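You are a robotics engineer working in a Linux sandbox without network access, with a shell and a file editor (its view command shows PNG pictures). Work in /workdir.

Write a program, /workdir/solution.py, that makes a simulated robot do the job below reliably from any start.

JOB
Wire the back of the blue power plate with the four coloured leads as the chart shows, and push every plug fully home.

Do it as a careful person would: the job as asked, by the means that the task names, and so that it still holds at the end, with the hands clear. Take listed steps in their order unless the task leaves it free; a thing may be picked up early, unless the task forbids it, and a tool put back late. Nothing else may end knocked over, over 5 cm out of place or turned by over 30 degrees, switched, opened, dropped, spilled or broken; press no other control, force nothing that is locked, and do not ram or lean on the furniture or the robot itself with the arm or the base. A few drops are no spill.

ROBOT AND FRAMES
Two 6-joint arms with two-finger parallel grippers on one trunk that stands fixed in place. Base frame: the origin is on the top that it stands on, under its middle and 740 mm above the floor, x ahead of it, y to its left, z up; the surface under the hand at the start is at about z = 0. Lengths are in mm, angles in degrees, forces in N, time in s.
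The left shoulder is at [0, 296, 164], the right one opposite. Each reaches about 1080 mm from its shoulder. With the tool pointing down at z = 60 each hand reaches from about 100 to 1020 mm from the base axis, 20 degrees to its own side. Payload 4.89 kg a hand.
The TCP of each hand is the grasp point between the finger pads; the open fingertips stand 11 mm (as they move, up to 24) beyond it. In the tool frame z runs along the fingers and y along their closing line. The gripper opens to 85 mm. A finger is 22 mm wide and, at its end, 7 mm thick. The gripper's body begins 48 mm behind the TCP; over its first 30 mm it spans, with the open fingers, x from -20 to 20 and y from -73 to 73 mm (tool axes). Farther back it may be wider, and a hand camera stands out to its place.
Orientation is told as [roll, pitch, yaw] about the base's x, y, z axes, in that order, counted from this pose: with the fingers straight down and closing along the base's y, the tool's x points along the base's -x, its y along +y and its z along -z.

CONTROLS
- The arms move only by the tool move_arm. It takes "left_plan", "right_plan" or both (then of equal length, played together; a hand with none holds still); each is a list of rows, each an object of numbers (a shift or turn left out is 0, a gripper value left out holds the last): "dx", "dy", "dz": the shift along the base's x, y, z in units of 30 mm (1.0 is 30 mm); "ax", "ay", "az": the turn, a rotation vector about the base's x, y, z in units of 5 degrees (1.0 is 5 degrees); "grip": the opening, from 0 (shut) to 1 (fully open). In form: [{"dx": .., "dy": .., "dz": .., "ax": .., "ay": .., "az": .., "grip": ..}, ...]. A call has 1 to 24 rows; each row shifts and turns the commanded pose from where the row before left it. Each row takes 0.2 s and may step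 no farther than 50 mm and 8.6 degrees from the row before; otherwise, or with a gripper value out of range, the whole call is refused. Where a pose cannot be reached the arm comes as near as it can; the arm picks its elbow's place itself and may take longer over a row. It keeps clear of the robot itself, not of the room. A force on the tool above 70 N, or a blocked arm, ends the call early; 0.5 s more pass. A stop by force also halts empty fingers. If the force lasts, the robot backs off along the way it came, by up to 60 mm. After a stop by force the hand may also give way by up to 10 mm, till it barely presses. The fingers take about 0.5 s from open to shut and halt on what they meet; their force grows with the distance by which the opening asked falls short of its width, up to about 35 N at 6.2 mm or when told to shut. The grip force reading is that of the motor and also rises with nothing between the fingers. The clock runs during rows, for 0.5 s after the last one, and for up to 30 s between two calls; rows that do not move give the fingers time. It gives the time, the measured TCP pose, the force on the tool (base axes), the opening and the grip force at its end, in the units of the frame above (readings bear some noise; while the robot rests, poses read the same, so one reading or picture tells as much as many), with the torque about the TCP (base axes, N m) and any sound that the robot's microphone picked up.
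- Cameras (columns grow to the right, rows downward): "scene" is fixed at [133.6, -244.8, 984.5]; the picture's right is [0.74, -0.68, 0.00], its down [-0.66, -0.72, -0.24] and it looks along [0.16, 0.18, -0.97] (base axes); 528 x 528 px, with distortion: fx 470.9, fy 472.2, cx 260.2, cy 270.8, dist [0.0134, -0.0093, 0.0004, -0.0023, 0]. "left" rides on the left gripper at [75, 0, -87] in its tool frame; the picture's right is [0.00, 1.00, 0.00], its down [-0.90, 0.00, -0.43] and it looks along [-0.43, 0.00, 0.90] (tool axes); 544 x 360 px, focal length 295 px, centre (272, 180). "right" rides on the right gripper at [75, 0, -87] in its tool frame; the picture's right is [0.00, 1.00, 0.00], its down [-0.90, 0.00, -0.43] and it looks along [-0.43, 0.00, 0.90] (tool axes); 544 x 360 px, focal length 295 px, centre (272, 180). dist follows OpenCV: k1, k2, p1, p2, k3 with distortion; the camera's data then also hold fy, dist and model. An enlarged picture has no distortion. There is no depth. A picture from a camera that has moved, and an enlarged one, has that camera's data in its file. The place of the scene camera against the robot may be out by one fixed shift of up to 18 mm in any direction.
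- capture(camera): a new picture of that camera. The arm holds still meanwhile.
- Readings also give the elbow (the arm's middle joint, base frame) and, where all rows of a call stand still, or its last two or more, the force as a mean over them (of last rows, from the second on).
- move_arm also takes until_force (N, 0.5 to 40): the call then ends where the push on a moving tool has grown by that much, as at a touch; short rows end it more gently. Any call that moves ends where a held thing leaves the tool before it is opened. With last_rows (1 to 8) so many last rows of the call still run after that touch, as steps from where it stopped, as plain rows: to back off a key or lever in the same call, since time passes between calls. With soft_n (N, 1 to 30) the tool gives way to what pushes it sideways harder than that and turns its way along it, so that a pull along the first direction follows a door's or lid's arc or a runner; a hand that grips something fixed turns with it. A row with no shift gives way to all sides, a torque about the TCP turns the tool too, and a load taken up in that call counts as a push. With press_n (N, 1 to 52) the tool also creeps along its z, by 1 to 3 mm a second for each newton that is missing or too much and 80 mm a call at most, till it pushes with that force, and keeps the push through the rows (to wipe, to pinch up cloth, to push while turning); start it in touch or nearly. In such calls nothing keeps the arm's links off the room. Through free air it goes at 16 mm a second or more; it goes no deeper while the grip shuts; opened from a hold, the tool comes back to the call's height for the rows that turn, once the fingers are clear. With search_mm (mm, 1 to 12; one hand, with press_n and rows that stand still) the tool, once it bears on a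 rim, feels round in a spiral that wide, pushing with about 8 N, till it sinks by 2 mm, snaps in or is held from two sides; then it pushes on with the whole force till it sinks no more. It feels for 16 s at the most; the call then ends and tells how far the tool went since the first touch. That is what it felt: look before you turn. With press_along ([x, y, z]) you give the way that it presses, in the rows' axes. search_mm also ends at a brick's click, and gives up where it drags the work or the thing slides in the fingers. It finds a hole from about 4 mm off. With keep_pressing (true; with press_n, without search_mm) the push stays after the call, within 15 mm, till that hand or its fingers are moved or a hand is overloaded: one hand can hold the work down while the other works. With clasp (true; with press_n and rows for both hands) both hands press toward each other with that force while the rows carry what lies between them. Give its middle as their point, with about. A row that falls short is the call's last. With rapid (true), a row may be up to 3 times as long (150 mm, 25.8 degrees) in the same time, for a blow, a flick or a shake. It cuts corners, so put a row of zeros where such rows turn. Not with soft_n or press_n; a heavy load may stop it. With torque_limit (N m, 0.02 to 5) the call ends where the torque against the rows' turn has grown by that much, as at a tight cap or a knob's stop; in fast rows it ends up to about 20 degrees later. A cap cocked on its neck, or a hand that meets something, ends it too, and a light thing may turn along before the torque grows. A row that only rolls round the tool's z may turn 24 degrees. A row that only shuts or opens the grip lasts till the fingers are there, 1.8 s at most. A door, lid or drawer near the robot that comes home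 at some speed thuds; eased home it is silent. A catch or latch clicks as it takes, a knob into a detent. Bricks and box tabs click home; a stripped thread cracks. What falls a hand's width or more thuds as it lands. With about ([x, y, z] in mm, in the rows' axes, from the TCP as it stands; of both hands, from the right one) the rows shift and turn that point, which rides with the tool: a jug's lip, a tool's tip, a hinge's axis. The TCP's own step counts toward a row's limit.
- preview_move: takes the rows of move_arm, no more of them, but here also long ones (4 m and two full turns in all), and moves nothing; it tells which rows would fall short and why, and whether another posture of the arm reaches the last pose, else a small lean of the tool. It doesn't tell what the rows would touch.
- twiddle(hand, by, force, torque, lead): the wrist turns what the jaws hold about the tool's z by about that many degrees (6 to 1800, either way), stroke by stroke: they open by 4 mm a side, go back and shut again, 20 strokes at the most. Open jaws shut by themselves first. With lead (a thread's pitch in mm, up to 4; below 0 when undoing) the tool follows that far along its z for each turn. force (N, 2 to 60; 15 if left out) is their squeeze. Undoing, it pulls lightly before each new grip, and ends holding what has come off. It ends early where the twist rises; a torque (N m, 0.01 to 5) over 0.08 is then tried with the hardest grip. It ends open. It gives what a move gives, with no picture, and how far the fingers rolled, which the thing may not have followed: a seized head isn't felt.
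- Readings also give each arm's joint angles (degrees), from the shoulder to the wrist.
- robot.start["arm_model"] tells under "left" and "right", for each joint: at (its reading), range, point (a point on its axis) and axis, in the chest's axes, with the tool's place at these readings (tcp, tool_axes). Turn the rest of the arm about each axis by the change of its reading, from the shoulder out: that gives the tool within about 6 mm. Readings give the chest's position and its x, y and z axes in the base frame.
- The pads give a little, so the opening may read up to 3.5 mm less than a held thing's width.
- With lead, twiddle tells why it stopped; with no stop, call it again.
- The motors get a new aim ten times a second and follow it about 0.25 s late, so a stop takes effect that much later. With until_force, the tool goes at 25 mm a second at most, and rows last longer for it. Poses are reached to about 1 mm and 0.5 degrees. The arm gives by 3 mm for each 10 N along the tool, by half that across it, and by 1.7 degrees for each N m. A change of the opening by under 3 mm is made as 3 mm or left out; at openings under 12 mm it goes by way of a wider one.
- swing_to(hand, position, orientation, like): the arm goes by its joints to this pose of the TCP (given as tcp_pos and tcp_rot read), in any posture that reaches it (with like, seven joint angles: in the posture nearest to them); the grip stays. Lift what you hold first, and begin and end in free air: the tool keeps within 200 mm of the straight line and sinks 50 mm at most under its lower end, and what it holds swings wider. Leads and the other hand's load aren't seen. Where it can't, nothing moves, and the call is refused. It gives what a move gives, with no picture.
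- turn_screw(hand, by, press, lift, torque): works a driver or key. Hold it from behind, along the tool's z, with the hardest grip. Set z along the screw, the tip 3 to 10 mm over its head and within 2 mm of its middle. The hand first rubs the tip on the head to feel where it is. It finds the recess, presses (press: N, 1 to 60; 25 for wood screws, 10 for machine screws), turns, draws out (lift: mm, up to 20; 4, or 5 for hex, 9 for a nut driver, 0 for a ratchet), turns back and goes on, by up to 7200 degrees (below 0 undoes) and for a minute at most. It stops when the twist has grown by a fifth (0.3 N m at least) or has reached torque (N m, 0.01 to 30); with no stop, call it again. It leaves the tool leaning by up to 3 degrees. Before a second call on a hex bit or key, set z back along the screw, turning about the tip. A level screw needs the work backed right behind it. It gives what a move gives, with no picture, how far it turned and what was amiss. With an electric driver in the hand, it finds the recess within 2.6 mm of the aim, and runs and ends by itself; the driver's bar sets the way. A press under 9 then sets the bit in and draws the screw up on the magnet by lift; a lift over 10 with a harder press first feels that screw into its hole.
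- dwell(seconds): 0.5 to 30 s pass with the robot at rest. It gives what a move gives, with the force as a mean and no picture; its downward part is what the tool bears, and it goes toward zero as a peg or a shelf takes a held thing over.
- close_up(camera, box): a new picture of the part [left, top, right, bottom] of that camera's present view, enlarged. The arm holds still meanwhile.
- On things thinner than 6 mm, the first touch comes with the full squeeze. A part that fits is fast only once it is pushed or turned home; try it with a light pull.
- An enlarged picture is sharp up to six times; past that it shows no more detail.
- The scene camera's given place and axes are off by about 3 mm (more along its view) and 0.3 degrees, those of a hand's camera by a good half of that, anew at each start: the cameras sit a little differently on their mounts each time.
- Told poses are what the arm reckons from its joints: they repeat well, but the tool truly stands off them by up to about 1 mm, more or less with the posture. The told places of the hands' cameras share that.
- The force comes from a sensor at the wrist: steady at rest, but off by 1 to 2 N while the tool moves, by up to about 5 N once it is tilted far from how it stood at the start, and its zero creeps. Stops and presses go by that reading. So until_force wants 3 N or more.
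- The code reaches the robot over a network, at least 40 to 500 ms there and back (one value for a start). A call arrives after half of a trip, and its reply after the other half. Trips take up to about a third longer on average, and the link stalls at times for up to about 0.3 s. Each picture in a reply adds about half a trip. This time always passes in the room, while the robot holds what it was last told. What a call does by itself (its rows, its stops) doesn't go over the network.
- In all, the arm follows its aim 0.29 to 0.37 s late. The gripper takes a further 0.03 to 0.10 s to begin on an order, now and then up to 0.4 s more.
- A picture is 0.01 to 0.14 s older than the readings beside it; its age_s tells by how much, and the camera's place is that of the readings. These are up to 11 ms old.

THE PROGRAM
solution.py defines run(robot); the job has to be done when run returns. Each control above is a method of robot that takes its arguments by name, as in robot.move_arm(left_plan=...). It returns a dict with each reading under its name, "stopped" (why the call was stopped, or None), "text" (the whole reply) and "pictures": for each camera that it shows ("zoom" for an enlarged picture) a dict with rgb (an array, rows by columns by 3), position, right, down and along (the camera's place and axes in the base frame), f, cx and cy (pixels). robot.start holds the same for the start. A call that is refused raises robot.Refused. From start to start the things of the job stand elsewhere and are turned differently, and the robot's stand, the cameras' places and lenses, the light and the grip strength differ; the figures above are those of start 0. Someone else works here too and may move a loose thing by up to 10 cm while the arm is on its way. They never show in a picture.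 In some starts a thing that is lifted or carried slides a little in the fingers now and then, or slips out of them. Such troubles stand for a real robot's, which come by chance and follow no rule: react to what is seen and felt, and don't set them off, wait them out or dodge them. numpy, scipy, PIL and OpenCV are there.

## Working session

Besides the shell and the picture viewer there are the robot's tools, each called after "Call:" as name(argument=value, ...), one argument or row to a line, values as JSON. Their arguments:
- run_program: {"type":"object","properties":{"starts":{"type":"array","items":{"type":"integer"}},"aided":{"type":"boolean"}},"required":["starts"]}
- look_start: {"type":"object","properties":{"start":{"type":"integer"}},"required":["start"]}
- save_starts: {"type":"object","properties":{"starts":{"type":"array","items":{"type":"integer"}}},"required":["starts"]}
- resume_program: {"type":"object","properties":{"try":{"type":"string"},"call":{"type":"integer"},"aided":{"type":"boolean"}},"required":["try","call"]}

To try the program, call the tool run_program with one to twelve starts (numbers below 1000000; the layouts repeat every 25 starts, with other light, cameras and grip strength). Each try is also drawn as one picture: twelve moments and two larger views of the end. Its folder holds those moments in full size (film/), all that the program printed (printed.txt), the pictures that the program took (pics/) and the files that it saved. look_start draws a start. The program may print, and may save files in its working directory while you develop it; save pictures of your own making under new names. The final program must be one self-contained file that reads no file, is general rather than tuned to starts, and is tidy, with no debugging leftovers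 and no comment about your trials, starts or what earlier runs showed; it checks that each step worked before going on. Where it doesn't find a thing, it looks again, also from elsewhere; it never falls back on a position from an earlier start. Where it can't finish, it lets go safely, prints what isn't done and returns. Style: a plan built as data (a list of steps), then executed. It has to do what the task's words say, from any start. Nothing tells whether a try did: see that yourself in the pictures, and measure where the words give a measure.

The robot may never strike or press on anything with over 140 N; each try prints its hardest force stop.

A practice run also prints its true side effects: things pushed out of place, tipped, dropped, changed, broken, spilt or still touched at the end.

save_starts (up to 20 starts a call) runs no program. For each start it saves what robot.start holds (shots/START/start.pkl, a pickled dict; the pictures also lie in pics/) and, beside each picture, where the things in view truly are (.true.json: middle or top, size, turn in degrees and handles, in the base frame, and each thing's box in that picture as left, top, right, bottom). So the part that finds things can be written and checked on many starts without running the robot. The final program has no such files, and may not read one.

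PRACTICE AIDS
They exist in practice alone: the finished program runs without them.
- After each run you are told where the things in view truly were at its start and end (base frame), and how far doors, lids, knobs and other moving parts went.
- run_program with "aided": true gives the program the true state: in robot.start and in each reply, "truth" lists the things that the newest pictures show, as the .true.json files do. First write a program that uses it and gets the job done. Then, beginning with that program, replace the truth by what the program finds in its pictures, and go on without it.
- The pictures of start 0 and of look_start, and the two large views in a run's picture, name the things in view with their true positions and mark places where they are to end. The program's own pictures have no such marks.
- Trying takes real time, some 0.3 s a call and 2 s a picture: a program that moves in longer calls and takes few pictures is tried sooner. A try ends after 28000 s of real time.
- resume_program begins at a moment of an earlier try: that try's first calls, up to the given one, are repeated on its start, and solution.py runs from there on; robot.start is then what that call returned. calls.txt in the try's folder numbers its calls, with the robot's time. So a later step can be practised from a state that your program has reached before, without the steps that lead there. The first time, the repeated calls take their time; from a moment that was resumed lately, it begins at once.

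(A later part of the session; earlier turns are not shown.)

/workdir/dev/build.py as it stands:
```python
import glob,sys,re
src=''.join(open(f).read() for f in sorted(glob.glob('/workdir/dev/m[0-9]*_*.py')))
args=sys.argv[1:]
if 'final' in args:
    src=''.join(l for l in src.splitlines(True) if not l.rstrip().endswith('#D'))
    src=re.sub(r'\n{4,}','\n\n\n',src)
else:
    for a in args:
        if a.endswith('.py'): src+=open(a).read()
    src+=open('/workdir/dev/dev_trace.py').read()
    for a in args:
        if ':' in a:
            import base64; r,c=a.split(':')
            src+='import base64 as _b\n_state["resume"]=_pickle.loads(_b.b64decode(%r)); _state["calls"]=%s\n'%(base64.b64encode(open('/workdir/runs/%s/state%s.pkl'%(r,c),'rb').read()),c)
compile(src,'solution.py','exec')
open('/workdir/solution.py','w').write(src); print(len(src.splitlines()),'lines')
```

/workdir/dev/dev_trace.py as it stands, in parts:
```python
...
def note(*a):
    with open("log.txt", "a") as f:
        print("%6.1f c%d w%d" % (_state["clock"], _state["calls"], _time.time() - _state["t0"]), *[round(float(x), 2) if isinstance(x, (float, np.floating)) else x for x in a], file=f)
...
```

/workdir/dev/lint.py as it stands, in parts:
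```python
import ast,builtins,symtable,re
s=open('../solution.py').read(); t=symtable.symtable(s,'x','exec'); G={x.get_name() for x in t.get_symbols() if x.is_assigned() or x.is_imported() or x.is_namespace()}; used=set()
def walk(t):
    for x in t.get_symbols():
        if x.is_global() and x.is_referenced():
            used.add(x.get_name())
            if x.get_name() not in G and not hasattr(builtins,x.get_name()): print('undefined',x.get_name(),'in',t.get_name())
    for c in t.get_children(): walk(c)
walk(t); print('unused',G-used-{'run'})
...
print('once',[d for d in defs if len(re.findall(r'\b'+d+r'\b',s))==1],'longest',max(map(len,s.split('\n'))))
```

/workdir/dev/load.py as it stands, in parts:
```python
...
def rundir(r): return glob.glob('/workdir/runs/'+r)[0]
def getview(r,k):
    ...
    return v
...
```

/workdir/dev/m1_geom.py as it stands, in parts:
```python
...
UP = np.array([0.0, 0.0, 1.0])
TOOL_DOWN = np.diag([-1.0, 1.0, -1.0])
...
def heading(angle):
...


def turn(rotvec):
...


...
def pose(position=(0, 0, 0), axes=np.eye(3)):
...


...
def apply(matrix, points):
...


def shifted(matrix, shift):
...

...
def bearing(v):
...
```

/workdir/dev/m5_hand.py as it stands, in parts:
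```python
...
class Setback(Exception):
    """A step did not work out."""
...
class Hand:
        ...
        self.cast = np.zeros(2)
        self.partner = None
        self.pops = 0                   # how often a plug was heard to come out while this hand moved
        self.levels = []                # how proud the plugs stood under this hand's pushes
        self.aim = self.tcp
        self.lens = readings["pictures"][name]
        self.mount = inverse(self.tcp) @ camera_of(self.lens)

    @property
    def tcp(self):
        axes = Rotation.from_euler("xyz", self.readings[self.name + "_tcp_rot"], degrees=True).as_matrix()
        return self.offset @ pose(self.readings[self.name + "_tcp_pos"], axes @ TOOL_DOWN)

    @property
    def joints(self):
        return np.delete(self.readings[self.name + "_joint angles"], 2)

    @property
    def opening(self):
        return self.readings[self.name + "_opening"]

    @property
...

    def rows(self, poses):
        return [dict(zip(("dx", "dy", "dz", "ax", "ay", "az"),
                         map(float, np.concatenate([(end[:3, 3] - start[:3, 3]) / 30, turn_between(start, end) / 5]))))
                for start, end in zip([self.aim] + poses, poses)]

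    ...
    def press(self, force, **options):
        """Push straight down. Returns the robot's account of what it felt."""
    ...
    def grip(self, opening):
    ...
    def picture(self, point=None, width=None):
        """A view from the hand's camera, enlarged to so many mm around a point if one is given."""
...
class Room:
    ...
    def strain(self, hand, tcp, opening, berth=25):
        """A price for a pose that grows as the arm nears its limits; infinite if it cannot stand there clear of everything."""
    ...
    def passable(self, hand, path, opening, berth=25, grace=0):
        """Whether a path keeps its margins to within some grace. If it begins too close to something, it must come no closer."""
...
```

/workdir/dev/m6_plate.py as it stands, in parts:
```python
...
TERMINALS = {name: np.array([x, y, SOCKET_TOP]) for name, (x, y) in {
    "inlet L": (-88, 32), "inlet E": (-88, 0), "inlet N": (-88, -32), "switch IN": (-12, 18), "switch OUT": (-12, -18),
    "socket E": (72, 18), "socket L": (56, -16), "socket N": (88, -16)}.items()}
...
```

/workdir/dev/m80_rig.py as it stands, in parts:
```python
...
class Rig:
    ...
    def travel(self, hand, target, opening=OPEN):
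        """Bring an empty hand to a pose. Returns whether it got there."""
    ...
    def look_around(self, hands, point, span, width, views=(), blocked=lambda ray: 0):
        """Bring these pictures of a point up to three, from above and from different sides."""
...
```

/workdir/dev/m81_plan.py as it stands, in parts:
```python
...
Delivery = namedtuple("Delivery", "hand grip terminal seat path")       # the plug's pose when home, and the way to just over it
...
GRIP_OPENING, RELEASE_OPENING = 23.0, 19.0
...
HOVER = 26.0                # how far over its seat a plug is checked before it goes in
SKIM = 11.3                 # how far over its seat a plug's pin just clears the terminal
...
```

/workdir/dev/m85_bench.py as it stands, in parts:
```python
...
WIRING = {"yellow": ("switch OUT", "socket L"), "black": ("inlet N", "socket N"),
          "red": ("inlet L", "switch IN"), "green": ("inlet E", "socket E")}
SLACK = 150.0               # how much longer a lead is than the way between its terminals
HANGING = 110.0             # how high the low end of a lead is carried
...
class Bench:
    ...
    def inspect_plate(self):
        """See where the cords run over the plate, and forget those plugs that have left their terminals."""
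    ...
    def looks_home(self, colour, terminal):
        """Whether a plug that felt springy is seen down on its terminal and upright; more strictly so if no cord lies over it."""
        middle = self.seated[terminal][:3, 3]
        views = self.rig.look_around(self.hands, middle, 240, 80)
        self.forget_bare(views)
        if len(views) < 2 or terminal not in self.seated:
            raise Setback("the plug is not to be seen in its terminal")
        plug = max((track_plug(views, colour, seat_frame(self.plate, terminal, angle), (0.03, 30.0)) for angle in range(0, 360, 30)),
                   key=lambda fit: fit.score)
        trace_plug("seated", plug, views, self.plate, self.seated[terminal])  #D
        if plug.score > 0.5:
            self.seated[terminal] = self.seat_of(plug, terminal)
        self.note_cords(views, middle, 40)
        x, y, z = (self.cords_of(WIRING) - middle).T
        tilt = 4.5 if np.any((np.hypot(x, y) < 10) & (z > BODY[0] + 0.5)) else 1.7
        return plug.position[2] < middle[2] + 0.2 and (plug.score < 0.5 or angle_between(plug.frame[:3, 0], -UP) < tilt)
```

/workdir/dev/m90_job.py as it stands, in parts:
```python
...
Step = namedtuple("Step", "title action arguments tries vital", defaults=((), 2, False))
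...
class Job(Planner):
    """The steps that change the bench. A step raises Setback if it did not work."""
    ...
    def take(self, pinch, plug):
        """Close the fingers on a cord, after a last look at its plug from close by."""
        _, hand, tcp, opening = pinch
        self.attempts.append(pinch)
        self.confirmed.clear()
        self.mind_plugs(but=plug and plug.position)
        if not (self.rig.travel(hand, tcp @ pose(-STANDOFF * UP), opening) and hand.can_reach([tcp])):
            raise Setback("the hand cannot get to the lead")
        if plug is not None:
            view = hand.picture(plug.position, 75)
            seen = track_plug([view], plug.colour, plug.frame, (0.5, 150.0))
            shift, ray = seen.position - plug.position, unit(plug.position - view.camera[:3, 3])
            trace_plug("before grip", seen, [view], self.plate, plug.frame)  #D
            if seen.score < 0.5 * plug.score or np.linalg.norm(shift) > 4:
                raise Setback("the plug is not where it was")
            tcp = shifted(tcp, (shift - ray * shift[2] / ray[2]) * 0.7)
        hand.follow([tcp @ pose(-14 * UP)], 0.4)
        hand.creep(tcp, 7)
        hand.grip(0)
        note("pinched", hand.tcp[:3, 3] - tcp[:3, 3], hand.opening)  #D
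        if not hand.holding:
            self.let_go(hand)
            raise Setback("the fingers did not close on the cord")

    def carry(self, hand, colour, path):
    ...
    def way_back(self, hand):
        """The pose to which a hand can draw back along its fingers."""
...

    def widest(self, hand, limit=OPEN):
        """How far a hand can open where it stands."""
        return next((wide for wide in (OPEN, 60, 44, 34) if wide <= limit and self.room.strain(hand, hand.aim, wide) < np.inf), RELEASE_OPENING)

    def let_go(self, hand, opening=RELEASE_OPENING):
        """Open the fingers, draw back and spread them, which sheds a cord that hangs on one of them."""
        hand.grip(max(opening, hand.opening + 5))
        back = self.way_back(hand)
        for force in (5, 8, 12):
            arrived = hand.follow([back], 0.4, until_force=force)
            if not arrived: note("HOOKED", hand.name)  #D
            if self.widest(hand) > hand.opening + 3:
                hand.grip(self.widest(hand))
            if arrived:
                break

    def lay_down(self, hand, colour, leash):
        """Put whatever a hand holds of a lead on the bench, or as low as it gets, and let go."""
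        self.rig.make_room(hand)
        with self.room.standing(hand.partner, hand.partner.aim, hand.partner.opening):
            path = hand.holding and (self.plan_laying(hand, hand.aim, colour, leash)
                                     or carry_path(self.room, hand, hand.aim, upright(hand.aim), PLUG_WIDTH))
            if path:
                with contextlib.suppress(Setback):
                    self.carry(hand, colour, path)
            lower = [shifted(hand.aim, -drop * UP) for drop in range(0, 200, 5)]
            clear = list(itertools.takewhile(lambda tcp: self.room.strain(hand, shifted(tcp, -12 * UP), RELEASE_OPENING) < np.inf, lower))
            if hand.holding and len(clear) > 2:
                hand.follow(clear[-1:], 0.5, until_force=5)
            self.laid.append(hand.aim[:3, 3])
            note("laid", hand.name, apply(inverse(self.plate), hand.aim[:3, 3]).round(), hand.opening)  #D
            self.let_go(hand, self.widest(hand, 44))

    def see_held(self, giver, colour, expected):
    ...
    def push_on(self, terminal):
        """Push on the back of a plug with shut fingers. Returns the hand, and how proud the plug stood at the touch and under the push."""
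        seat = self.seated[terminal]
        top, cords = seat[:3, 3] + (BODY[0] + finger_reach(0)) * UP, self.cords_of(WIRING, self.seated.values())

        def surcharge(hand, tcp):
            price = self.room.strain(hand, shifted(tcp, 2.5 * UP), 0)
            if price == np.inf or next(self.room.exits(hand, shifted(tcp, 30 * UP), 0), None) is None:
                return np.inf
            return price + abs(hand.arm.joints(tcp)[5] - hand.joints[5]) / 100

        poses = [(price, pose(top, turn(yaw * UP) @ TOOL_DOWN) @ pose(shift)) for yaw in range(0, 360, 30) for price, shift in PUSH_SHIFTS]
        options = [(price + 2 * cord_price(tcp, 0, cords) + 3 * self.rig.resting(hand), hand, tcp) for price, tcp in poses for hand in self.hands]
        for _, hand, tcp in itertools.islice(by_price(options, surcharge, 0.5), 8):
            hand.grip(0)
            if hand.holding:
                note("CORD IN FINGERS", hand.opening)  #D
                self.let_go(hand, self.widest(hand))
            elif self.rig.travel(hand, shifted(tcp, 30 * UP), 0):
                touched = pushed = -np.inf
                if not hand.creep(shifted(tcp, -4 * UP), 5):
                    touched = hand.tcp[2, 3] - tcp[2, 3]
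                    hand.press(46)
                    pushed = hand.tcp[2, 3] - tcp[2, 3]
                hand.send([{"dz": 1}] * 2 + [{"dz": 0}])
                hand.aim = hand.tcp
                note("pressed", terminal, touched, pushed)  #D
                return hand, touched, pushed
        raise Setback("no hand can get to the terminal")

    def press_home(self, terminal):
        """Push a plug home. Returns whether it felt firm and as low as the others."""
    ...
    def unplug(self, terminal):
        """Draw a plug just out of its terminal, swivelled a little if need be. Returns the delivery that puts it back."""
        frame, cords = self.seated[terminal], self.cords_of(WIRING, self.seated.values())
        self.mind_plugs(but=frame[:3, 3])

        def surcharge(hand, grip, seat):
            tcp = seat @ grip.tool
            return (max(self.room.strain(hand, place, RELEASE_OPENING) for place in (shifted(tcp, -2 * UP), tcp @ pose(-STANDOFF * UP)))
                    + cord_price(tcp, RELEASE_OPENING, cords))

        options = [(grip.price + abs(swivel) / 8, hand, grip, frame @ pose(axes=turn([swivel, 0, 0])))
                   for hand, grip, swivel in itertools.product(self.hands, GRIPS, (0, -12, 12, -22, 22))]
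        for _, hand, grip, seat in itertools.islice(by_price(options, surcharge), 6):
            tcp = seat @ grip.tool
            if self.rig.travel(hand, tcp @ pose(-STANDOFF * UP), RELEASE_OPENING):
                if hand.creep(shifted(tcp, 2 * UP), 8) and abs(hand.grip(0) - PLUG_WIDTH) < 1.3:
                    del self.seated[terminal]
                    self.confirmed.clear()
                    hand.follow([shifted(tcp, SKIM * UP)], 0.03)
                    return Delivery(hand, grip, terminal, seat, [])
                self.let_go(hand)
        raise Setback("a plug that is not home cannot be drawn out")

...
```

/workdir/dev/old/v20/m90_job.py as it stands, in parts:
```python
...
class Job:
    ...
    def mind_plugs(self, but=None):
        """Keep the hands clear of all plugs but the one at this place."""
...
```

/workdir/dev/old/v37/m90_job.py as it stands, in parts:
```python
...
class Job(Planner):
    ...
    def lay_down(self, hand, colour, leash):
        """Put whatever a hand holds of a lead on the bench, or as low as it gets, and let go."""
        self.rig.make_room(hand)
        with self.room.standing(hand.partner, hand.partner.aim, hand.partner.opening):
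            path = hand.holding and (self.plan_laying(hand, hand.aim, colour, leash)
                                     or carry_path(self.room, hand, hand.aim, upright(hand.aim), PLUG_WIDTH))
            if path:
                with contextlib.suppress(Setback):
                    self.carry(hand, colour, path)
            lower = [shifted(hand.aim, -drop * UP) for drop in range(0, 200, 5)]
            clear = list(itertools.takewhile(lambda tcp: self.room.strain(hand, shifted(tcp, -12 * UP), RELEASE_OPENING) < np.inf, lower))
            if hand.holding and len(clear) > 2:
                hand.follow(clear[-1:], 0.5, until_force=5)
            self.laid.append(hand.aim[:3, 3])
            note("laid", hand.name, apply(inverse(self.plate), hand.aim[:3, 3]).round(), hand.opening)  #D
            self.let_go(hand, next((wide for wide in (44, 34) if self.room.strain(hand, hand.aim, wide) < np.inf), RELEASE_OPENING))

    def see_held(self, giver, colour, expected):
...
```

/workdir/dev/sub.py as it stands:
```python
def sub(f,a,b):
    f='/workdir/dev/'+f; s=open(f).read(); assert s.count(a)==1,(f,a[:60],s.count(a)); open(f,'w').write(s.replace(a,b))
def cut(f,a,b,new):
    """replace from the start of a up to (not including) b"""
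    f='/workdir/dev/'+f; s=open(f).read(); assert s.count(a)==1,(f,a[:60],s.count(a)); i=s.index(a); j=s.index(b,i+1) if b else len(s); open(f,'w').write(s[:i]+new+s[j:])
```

View /workdir/v/a.png

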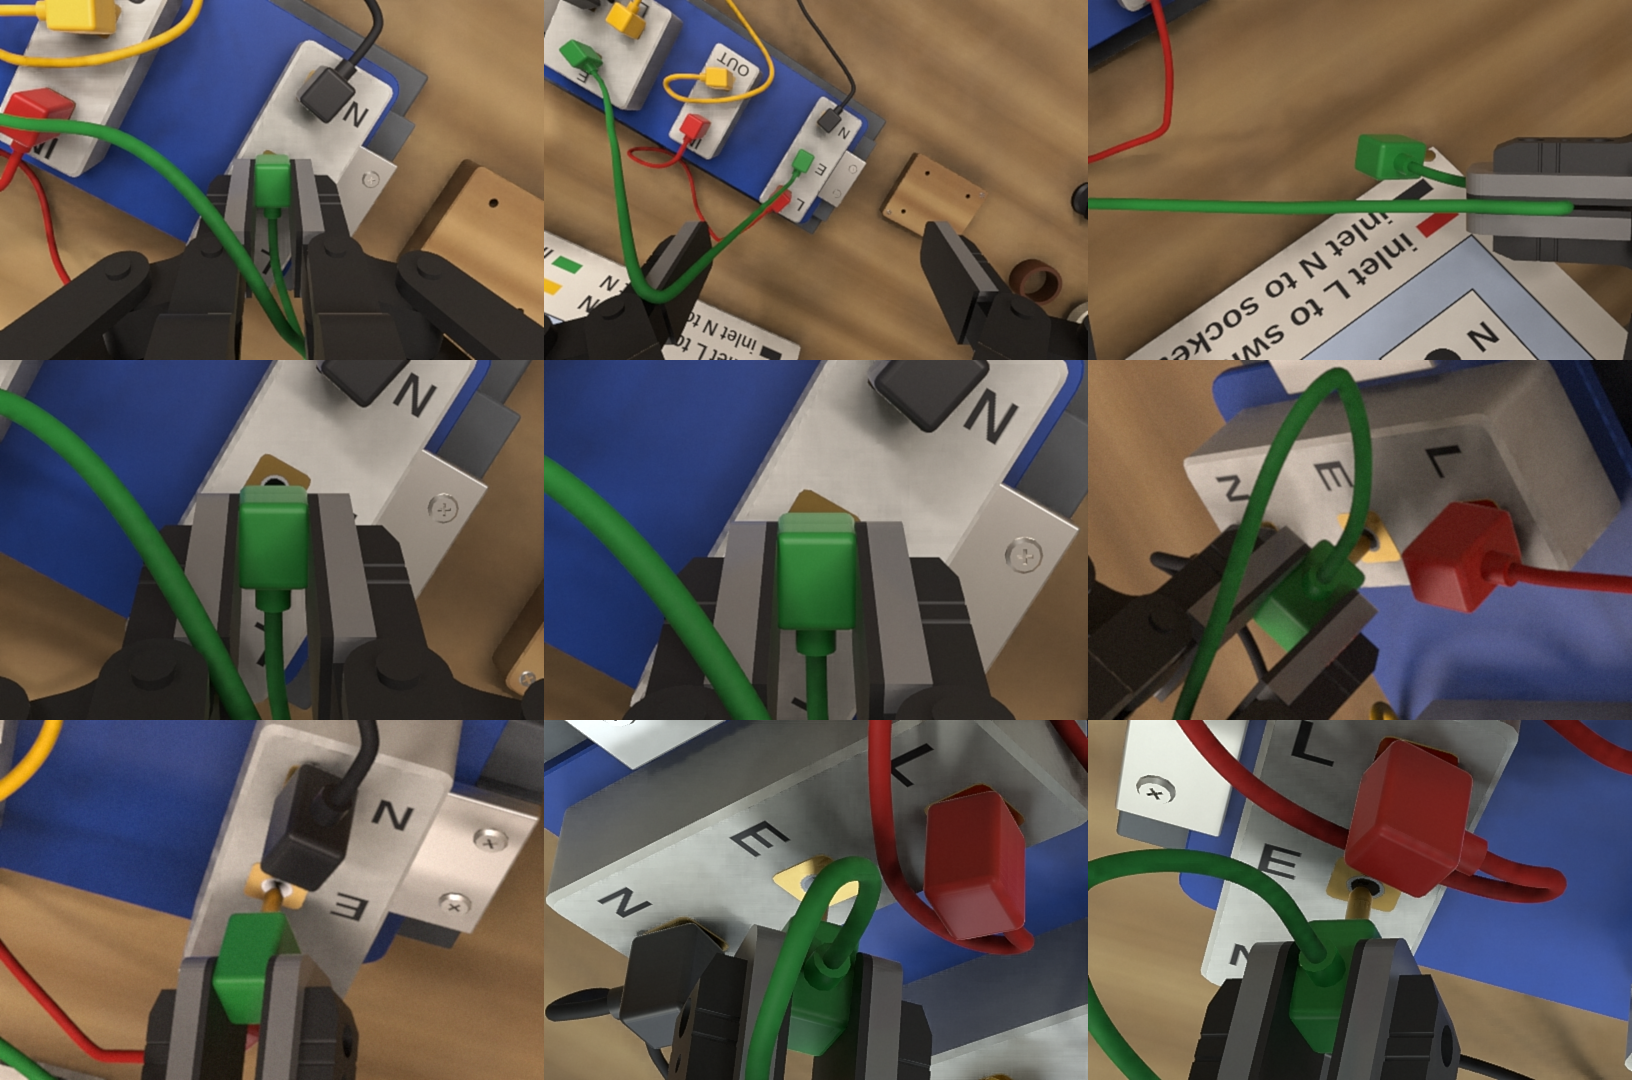

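```bash
cd /workdir/runs; for f in 02[1-9]*/log.txt 03[0-7]*/log.txt; do case $f in *start299*|*start141*) continue;; esac; awk -v f=${f:0:12} '/ mv /{ if ($0 ~ /pop/) { l=$0; sub(/the commanded.*heard/,"",l); gsub(/  +/," ",l); print f, "|", substr(last,1,60), "|", substr(l,1,170)} ; next} / view /{next} {last=$0; gsub(/  +/," ",last)}' $f; done | grep -v " seated " | cut -c1-250
```

```text
021_start122 |  944.5 c340 w1572 pressed switch OUT 1.27 -0.33 |  946.9 c341 w1577 mv l 5 [256.5, -53.9, 189.6] [0.0, 25.5, 180.0] F [-1.0, 0.3, -0.3] [-0.04, -0.16, -0.09] o 85.2 heard: pop
033_start232 | 1534.5 c797 w2254 twist 0 | 1543.5 c798 w2275 mv l 8 {'until_force': 5} [273.5, -18.1, 261.6] [0.0, -16.0, 26.0] F [1.7, 0.6, 0.5] [-0.09, 0.21, -0.04] o 12.0 heard: pop
033_start249 | 1353.0 c818 w2062 STEP push home the plug of socket E | 1355.3 c820 w2069 mv r 7 [396.5, -216.5, 121.8] [0.1, 0.1, -0.1] F [-1.0, -0.7, 0.9] [0.09, -0.12, 0.02] o 1.5 heard: pop
037_start342 | 1136.1 c713 w1878 inserted [-2.72 0.88 -3.89] False True | 1142.7 c717 w1889 mv l 9 [305.8, -428.0, 122.1] [0.0, 0.0, -180.0] F [0.5, -0.3, 0.3] [0.05, 0.06, 0.05] o 12.0 heard: pop
037_start342 | 1397.3 c913 w2253 pinched [0.18 0.21 0.47] 2.0 | 1398.6 c914 w2256 mv r 12 {'until_force': 9} [289.9, -637.9, 92.2] [16.4, -24.1, 63.9] F [-1.2, 0.5, 0.4] [-0.15, -0.11, -0.07] o 1.6 heard: pop stopped in row 1 (right h
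037_start342 | 3513.0 c2270 w5999 in hand [572] black 0.32 [0.19 0.25 0.21  | 3514.5 c2271 w6003 mv r 2 {'until_force': 5} [310.4, -609.5, 99.5] [-0.2, -15.3, 22.8] F [-0.1, 0.7, -0.9] [-0.12, -0.05, -0.03] o 12.0 heard: pop
```

```bash
cd /workdir/dev; cat > e.py <<'E'
from sub import *
cut('m90_job.py','    def widest(','    def lay_down(','''    def let_go(self, hand, opening=RELEASE_OPENING):
        hand.grip(max(opening, hand.opening + 5))
        hand.follow([self.way_back(hand)], 0.4)

    def leave_plug(self, hand, seat):
        """Let go of a seated plug. If a loop of cord hangs on a finger, dip till it is slack and leave sideways."""
        low, back = shifted(hand.aim, 22 * UP), self.way_back(hand)
        sidesteps = ([shifted(low, aside), shifted(back, aside), back]
                     for aside in (length * heading(bearing(seat[:3, 1]) + angle) for length in (70, 40) for angle in (180, 110, -110, 0)))
        for path in itertools.chain([[back]], (path for path in sidesteps if self.room.passable(hand, [low] + path, RELEASE_OPENING))):
            hand.grip(RELEASE_OPENING)
            if hand.follow(path, 0.4, until_force=4.5) and hand.grip(0) < 0.5:
                return
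            note("HOOKED", hand.name, hand.opening)  #D
            hand.grip(RELEASE_OPENING)
            hand.follow([low], 0.4)
        raise Setback("a cord hangs on the fingers")

''')
sub('m90_job.py','''self.widest(hand, 44))
''','''next((wide for wide in (44, 34) if self.room.strain(hand, hand.aim, wide) < np.inf), RELEASE_OPENING))
''')
sub('m90_job.py','''            hand.grip(0)
            if hand.holding:
                note("CORD IN FINGERS", hand.opening)  #D
                self.let_go(hand, self.widest(hand))
            elif self.rig.travel''','''            if self.rig.travel''')
sub('m90_job.py','''        self.let_go(hand)
        self.press_home(terminal)
''','''        self.leave_plug(hand, self.seated[terminal])
        self.press_home(terminal)
''')
sub('m90_job.py','''                    del self.seated[terminal]
                    self.confirmed.clear()
                    hand.follow([shifted(tcp, SKIM * UP)], 0.03)
                    return Delivery(hand, grip, terminal, seat, [])
                self.let_go(hand)
''','''                    self.confirmed.clear()
                    for height in (SKIM, HOVER):
                        hand.follow([shifted(tcp, height * UP)], 0.03)
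                        if hand.load < 9:
                            del self.seated[terminal]
                            return Delivery(hand, grip, terminal, seat, [])
                    hand.press(10)
                self.leave_plug(hand, frame)
''')
sub('m5_hand.py','''    def rows(self, poses):''','''    @property
    def load(self):
        """The downward pull on the tool."""
        return -self.readings[self.name + "_ft_force"][2]

    def rows(self, poses):''')
E
python3 e.py; cat > x_shed.py <<'E'

_plan0 = Job.plan
def _shed(self, T="inlet E"):
    L, R = self.hands
    for h in self.hands: h.aim = h.tcp
    L.aim = self.room.rests[L]
    self.mind_plugs(but=self.seated[T][:3, 3])
    f0 = R.follow
    def follow(path, *a, **k):
        if len(path) == 3 and "until_force" in k:
            for p in path:
                ok = f0([p], *a, **k); R.picture()
                if not ok: return False
            return True
        ok = f0(path, *a, **k); R.picture(); return ok
    R.follow = follow
    self.leave_plug(R, self.seated[T])
    R.follow = f0
    self.press_home(T)
    R.picture()
Job.plan = lambda self: [Step("push home the plug of inlet E", lambda *a: _shed(self), ("green", "inlet E"), 1)]
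E
python3 build.py x_shed.py 033_start249:813
```

```text
2662 lines
```

Call:
resume_program(
  try="033_start249",
  call=806,
)

```text
start 249: the program ran to its end; ended at 1392 s after 38 calls; force stops 0; side effects: none; picture: runs/039_start249/film.png
truly, at the start (base frame, mm): red lead middle [206.0, -68.0, 12.0]; red plug middle [246.0, -135.0, 6.0], turned -140.0 degrees; red plug middle [257.0, 39.0, 6.0], turned 45.0 degrees; green lead middle [426.0, 65.0, 4.0]; green plug middle [292.0, 133.0, 6.0], turned 145.0 degrees; green plug middle [471.0, -70.0, 6.0], turned -40.0 degrees; yellow lead middle [252.0, -370.0, 12.0]; yellow plug middle [291.0, -294.0, 6.0], turned -160.0 degrees; yellow plug middle [296.0, -335.0, 6.0], turned 170.0 degrees; black lead middle [479.0, -379.0, 5.0]; black plug middle [437.0, -398.0, 6.0], turned -35.0 degrees; black plug middle [387.0, -422.0, 6.0], turned 6.0 degrees; wiring chart middle [662.0, -155.0, 133.0], turned -85.0 degrees; light bulb middle [457.0, 244.0, 41.0], turned -85.0 degrees; clamped power plate middle [374.0, -146.0, 25.0], turned -86.0 degrees; shade ring middle [360.0, 201.0, 8.0], turned -85.0 degrees
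truly, at the end (base frame, mm): red lead middle [443.0, -123.0, 35.0]; red plug middle [392.0, -133.0, 54.0], turned -87.0 degrees; red plug middle [400.0, -56.0, 54.0], turned -102.0 degrees; green lead middle [325.0, -113.0, 87.0]; green plug middle [397.0, -216.0, 55.0], turned 2.0 degrees; green plug middle [367.0, -57.0, 54.0], turned 8.0 degrees; yellow lead middle [342.0, -153.0, 48.0]; yellow plug middle [361.0, -203.0, 54.0], turned 89.0 degrees; yellow plug middle [356.0, -136.0, 54.0], turned -147.0 degrees; black lead middle [293.0, -155.0, 56.0]; black plug middle [364.0, -235.0, 54.0], turned 46.0 degrees; black plug middle [335.0, -61.0, 54.0], turned 84.0 degrees; fuse board leaflet middle [597.0, 621.0, 133.0], turned -85.0 degrees
All steps are done.
```

```bash
cd /workdir; cat runs/039_start249/log.txt | sed 's/press_along.: .0, 0, -1.//; s/(right hand).*//' | grep -v " view" | cut -c1-190; cd dev; cat > t.py <<'E'
from load import *
n=len(glob.glob(rundir('039_start249')+'/v0*.pkl'))
ims=[cv2.putText(cv2.resize(getview('039_start249',k).rgb,(400,265)),str(k),(5,25),0,.8,(255,255,255),2) for k in range(n)]
ims+=[ims[0]*0]*(-n%4)
cv2.imwrite('/workdir/v/a.png',np.vstack([np.hstack(ims[k:k+4]) for k in range(0,n,4)])[...,::-1])
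E
python3 t.py
```

```text
   0.0 c813 w4 STEP push home the plug of inlet E
1336.9 c814 w11    mv r 1  [373.6, -54.5, 83.0] [0.1, 14.6, 33.8] F [-0.3, 0.3, 0.8] [-0.05, -0.04, 0.05] o 18.8
1341.0 c815 w22    mv r 7 {'until_force': 4.5} [389.0, -45.0, 147.8] [0.4, 14.1, 33.9] F [0.1, -0.4, 0.0] [0.02, 0.0, 0.04] o 18.8 stopped in row 6 
1341.0 c816 w22 HOOKED right 18.8
1342.0 c817 w25    mv r 1  [389.0, -45.1, 147.8] [0.3, 14.1, 33.9] F [-0.2, -0.4, -0.1] [0.02, -0.03, 0.03] o 18.8
1343.6 c818 w28    mv r 4  [373.4, -54.6, 105.2] [0.2, 14.4, 33.8] F [-1.0, 0.1, -0.1] [-0.01, -0.1, 0.05] o 18.8
1344.6 c820 w31    mv r 1  [373.2, -54.8, 105.1] [0.1, 14.6, 33.8] F [-1.1, 0.1, 0.2] [-0.02, -0.13, 0.05] o 18.8
1348.4 c821 w38    mv r 5 {'until_force': 4.5} [315.5, -93.7, 105.1] [0.1, 14.6, 33.8] F [0.4, -0.3, -0.2] [0.04, 0.07, 0.01] o 18.8
1351.7 c823 w47    mv r 6 {'until_force': 4.5} [330.3, -84.1, 155.0] [0.2, 14.5, 33.8] F [-0.4, -0.8, -0.2] [0.07, -0.14, 0.05] o 18.8 stopped in row 4 
1351.7 c824 w48 HOOKED right 18.8
1352.7 c825 w50    mv r 1  [330.2, -84.2, 154.7] [0.2, 14.6, 33.8] F [-0.3, -0.8, -0.1] [0.1, -0.1, 0.03] o 18.8
1354.5 c826 w55    mv r 5  [372.5, -54.6, 105.4] [-0.2, 14.2, 33.7] F [-0.3, -0.9, 1.3] [0.15, -0.05, 0.01] o 18.8
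1355.5 c828 w57    mv r 1  [372.5, -54.6, 105.4] [-0.2, 14.2, 33.7] F [-0.4, -0.8, 1.2] [0.13, -0.06, 0.01] o 18.8
1359.2 c829 w66    mv r 5 {'until_force': 4.5} [316.5, -14.0, 104.4] [-0.1, 14.2, 33.7] F [1.7, -0.7, -0.6] [0.02, 0.1, -0.01] o 18.8
1361.5 c831 w71    mv r 6 {'until_force': 4.5} [323.5, -9.3, 128.6] [-0.1, 14.2, 33.7] F [0.2, -1.9, -1.1] [0.15, -0.02, -0.01] o 18.8 stopped in row 3 
1361.5 c832 w71 HOOKED right 18.8
1362.5 c833 w73    mv r 1  [323.5, -9.4, 128.5] [-0.2, 14.2, 33.7] F [-0.1, -1.8, -0.5] [0.17, -0.05, -0.01] o 18.8
1364.2 c834 w77    mv r 5  [373.3, -54.5, 105.3] [0.0, 14.7, 33.7] F [0.4, 0.0, 0.2] [-0.04, 0.13, 0.03] o 18.8
1365.5 c836 w80    mv r 1  [373.2, -54.4, 105.3] [0.0, 14.7, 33.7] F [0.5, 0.1, -0.1] [-0.05, 0.14, 0.02] o 18.8
1369.2 c837 w85    mv r 5 {'until_force': 4.5} [389.4, -121.8, 105.2] [0.0, 14.7, 33.7] F [-0.2, -0.1, -0.5] [0.0, 0.03, 0.04] o 18.8
1373.4 c839 w88    mv r 6 {'until_force': 4.5} [410.8, -108.1, 180.8] [0.0, 14.7, 33.7] F [-0.1, 0.0, -0.3] [-0.03, 0.01, 0.01] o 18.8
1377.2 c841 w91    mv r 5 {'until_force': 4.5} [393.8, -39.9, 180.5] [0.0, 14.7, 33.7] F [-0.1, -0.2, 0.9] [0.03, -0.03, 0.02] o 18.8
1378.5 c843 w92    mv r 1  [393.8, -40.0, 180.5] [0.0, 14.7, 33.7] F [-0.1, -0.3, 0.7] [0.05, -0.03, 0.01] o 0.0
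1380.6 c845 w94    mv r 6  [367.2, -57.2, 121.7] [0.1, 0.0, 0.0] F [0.3, -0.4, 1.6] [0.04, 0.08, 0.01] o 0.0
1382.8 c846 w97    mv r 5 {'until_force': 5} [368.2, -57.5, 93.0] [0.1, 0.0, 0.0] F [-1.2, 0.7, 1.8] [-0.05, -0.17, 0.04] o 0.0 stopped in row 5 
1384.5 c847 w101    mv r 5 {'press_n': 46, '} [368.7, -57.1, 91.6] [0.1, 0.1, 0.0] F [-10.4, -7.3, 44.7] [-0.2, 0.27, 0.06] o 0.0
1385.8 c848 w103    mv r 3  [368.1, -57.6, 133.8] [0.1, 0.0, 0.0] F [-0.3, 0.2, -0.1] [-0.05, -0.03, 0.01] o 0.0
1385.8 c848 w103 pressed inlet E 1.05 -0.35
1385.8 c849 w103 STEP draw the hands clear
1391.9 c851 w107    mv r 21  [208.0, -960.7, 424.9] [0.1, 0.1, -38.8] F [-0.5, -0.5, 0.8] [0.07, -0.05, 0.01] o 85.2
1391.9 c851 w107 cpu 1.16
```

View /workdir/v/a.png

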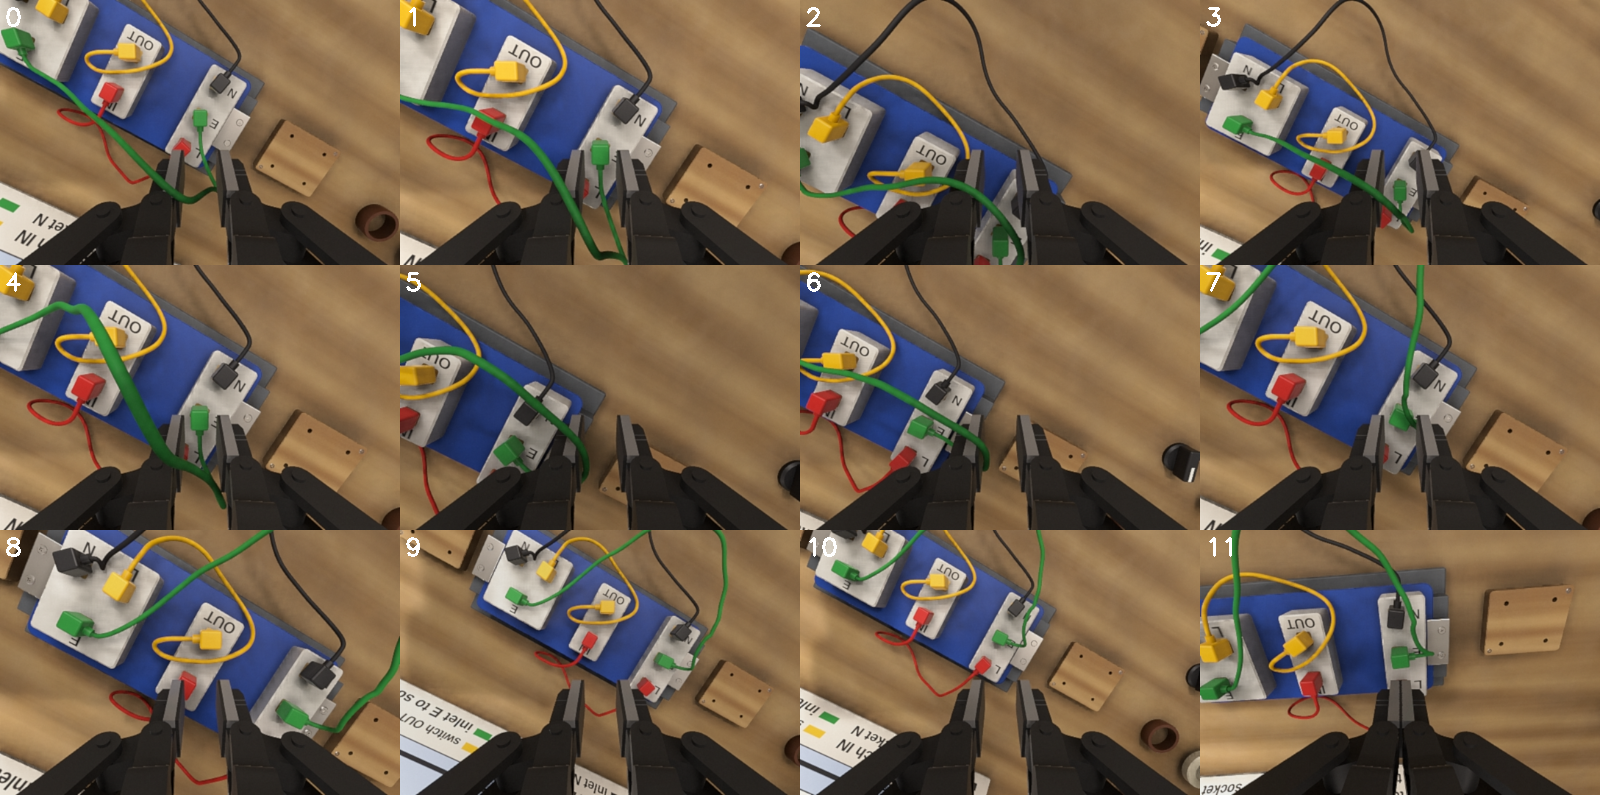

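```bash
cd /workdir/dev; cat > e.py <<'E'
from sub import *
cut('m90_job.py','    def leave_plug(','        for path in itertools.chain([[back]]','''    def leave_plug(self, hand, terminal):
        """Let go of a seated plug. If its cord hangs on a finger, dip till it is slack and leave sideways, first along the cord."""
        low, back = shifted(hand.aim, 22 * UP), self.way_back(hand)
        along = bearing(self.plate[:3, :3] @ (TERMINALS[OTHER_END[terminal]] - TERMINALS[terminal]))
        sidesteps = ([shifted(low, aside), shifted(back, aside), back]
                     for aside in (length * heading(along + angle) for length in (70, 40) for angle in (0, 80, -80, 180)))
''')
sub('m90_job.py','self.leave_plug(hand, self.seated[terminal])','self.leave_plug(hand, terminal)')
sub('m90_job.py','self.leave_plug(hand, frame)','self.leave_plug(hand, terminal)')
sub('m85_bench.py','''SLACK = 150.0''','''OTHER_END = {near: far for ends in WIRING.values() for near, far in itertools.permutations(ends)}
SLACK = 150.0''')
E
python3 e.py; cat > x_shed.py <<'E'

_plan0 = Job.plan
def _shed(self, T="inlet E"):
    L, R = self.hands
    for h in self.hands: h.aim = h.tcp
    L.aim = self.room.rests[L]
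    self.mind_plugs(but=self.seated[T][:3, 3])
    self.leave_plug(R, T)
    R.picture()
    self.press_home(T)
def _shove(self):
    L, R = self.hands
    self.mind_plugs()
    a = pose(apply(self.plate, (125, 85, 38)), turn(bearing(self.plate[:, 1]) * UP) @ TOOL_DOWN)
    if self.rig.travel(R, shifted(a, 60 * UP), 0):
        R.follow([a, a, shifted(a, -36 * self.plate[:3, 1]), a, shifted(a, 90 * UP)], 0.15)
def _plan(self):
    p = _plan0(self); k = [s.title for s in p].index("push home the plug of inlet E")
    return [Step(p[k].title, lambda *a: _shed(self), p[k].arguments, 1), Step("shove", lambda: _shove(self))] + p[k + 1:k + 7]
Job.plan = _plan
PATIENCE = 1600
E
python3 build.py x_shed.py 033_start249:813
```

```text
2664 lines
```

Call:
resume_program(
  try="033_start249",
  call=806,
)

```text
start 249: the program ran to its end; ended at 1983 s after 350 calls; force stops 0; side effects: none; picture: runs/040_start249/film.png
truly, at the start (base frame, mm): red lead middle [206.0, -68.0, 12.0]; red plug middle [246.0, -135.0, 6.0], turned -140.0 degrees; red plug middle [257.0, 39.0, 6.0], turned 45.0 degrees; green lead middle [426.0, 65.0, 4.0]; green plug middle [292.0, 133.0, 6.0], turned 145.0 degrees; green plug middle [471.0, -70.0, 6.0], turned -40.0 degrees; yellow lead middle [252.0, -370.0, 12.0]; yellow plug middle [291.0, -294.0, 6.0], turned -160.0 degrees; yellow plug middle [296.0, -335.0, 6.0], turned 170.0 degrees; black lead middle [479.0, -379.0, 5.0]; black plug middle [437.0, -398.0, 6.0], turned -35.0 degrees; black plug middle [387.0, -422.0, 6.0], turned 6.0 degrees; wiring chart middle [662.0, -155.0, 133.0], turned -85.0 degrees; light bulb middle [457.0, 244.0, 41.0], turned -85.0 degrees; clamped power plate middle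 [374.0, -146.0, 25.0], turned -86.0 degrees; shade ring middle [360.0, 201.0, 8.0], turned -85.0 degrees
truly, at the end (base frame, mm): red lead middle [442.0, -124.0, 35.0]; red plug middle [388.0, -134.0, 54.0], turned -89.0 degrees; red plug middle [400.0, -58.0, 54.0], turned -104.0 degrees; green lead middle [397.0, -187.0, 70.0]; green plug middle [391.0, -218.0, 54.0], turned -88.0 degrees; green plug middle [367.0, -60.0, 55.0], turned -153.0 degrees; yellow lead middle [337.0, -152.0, 48.0]; yellow plug middle [355.0, -203.0, 54.0], turned 82.0 degrees; yellow plug middle [352.0, -136.0, 54.0], turned -151.0 degrees; black lead middle [292.0, -153.0, 59.0]; black plug middle [356.0, -235.0, 55.0], turned 35.0 degrees; black plug middle [334.0, -60.0, 54.0], turned 88.0 degrees; fuse board leaflet middle [597.0, 621.0, 133.0], turned -85.0 degrees
Setback in the step 'push home the plug of socket E': the plug does not go in.
Setback in the step 'push home the plug of socket E': the plate has slid.
All steps are done.
```

```bash
cd /workdir; cat runs/040_start249/log.txt | sed 's/press_along.: .0, 0, -1.//; s/(right hand).*//' | grep -v " view" | cut -c1-170 | head -16; python3 dev/lg.py 040_start249
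```

```text
   0.0 c813 w4 STEP push home the plug of inlet E
1336.9 c814 w8    mv r 1  [373.6, -54.5, 83.0] [0.1, 14.6, 33.8] F [-0.3, 0.3, 0.8] [-0.05, -0.04, 0.05] o 18.8
1341.0 c815 w17    mv r 7 {'until_force': 4.5} [388.9, -45.0, 147.4] [0.4, 14.1, 33.9] F [-0.1, -0.4, 0.1] [0.03, -0.03, 0.02] o 18.8 stopped in row 6 
1341.0 c815 w17 HOOKED right 18.8
1341.9 c816 w18    mv r 1  [388.9, -45.1, 147.3] [0.3, 14.1, 33.9] F [-0.1, -0.4, 0.1] [0.03, -0.02, 0.03] o 18.8
1343.4 c817 w21    mv r 4  [373.7, -54.2, 105.0] [0.2, 14.5, 33.8] F [-0.1, 0.5, 0.8] [-0.05, -0.02, 0.06] o 18.8
1344.4 c818 w23    mv r 1  [373.8, -54.1, 105.1] [0.1, 14.6, 33.8] F [0.3, 0.8, 1.0] [-0.08, 0.03, 0.04] o 18.8
1354.0 c819 w38    mv r 14 {'until_force': 4.5} [394.8, -40.1, 179.9] [0.1, 14.6, 33.8] F [0.0, -0.5, 1.4] [0.09, -0.03, 0.0] o 18.8
1355.2 c820 w38    mv r 1  [394.8, -40.1, 179.9] [0.1, 14.6, 33.8] F [0.0, -0.5, 1.2] [0.09, -0.02, -0.01] o 0.0
1357.3 c823 w40    mv r 6  [368.1, -58.2, 122.1] [0.1, -0.2, 0.0] F [-1.0, -0.5, 1.1] [0.06, -0.11, 0.03] o 0.0
1359.5 c824 w43    mv r 5 {'until_force': 5} [368.5, -57.6, 92.5] [0.1, -0.1, 0.0] F [-0.6, 0.2, 1.4] [0.03, -0.08, 0.02] o 0.0 stopped in row 5 
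1361.2 c825 w46    mv r 5 {'press_n': 46, '} [368.9, -57.6, 91.7] [0.2, -0.2, 0.0] F [-8.4, -5.3, 44.0] [-0.11, 0.29, 0.02] o 0.0
1362.6 c826 w47    mv r 3  [368.2, -58.1, 134.3] [0.1, -0.2, 0.0] F [-1.0, -0.7, 0.4] [0.1, -0.12, 0.01] o 0.0
1362.6 c826 w47 pressed inlet E 0.55 -0.25
1362.6 c826 w47 STEP shove
1365.2 c828 w52    mv r 9  [467.9, -264.5, 97.2] [-0.1, 0.1, 4.0] F [-0.3, -0.7, 0.5] [0.07, -0.03, 0.02] o 0.0
040_start249  <c815 rce': 4 18.8  6 : changed> !c815 HOOKED right 18.8 pr-0.2 
c826 SHOVE:  pr-0.1 !seen1:0.72,z0.1 !c856 straightened 25.0 U5/3:g0.31 !c872 unwind -30.0 U9/3:g0.29 !c887 sweep 50 0 1 U13/3:g0.31 !c902 unwind 90.0 U17/3:g0.46 !c916 sweep 50 0 -1 U21/3:g0.46 U25/3:g0.46 ins(-4,5,8)S U29/3:g0.67 !c955 unwind 60.0 ih32:0.32[0,0,0,0,0,0] U33/3:g0.53 !c968 sweep 50 40 1 U37/3:g0.31 !c981 unwind -45.0 U41/3:g0.23 !c994 sweep 16 0 -1 ih44:0.36[0,0,0,0,0,0] U45/3:g0.23 !c1006 sweep 50 0 1 <c1007 rce': 7 12.0  13 : changed> ih48:0.31[0,0,0,0,0,0] U49/3:g0.39 ins(1,6,11)? !c1025 laid left [-220. 115. 40.] 12.0 !c1027 the plug does not go in  !c1056 SLID [0. -4.] -2.0 !c1056 the plate has slid  ex70:0.67(-245,127,7)~ {R p0.0 [-245 128] PIN22 t1 m5.1 [-0 110] s0} o4.0 TW-135 s0 socketE90 ins(0,-1,4)S pr-0.6(+1.4) pr-0.5 
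c1142 LOOK THE PLATE OVER:  pr-0.8  pr-0.4 
c1161 DRAW THE HANDS CLEAR:
```

```bash
cd /workdir/dev; cat > e.py <<'E'
from sub import *
sub('m85_bench.py','''        middle = self.seated[terminal][:3, 3]
        views = self.rig.look_around(self.hands, middle, 240, 80)
''','''        middle = self.seated[terminal][:3, 3]
        self.inspect_plate()
        views = self.rig.look_around(self.hands, middle, 240, 80)
''')
E
python3 e.py; python3 build.py; python3 lint.py
```

```text
2642 lines
unused {'size'}
self? {'CORNER', 'SCALE', 'CELL'}
once ['__getattr__'] longest 280
```

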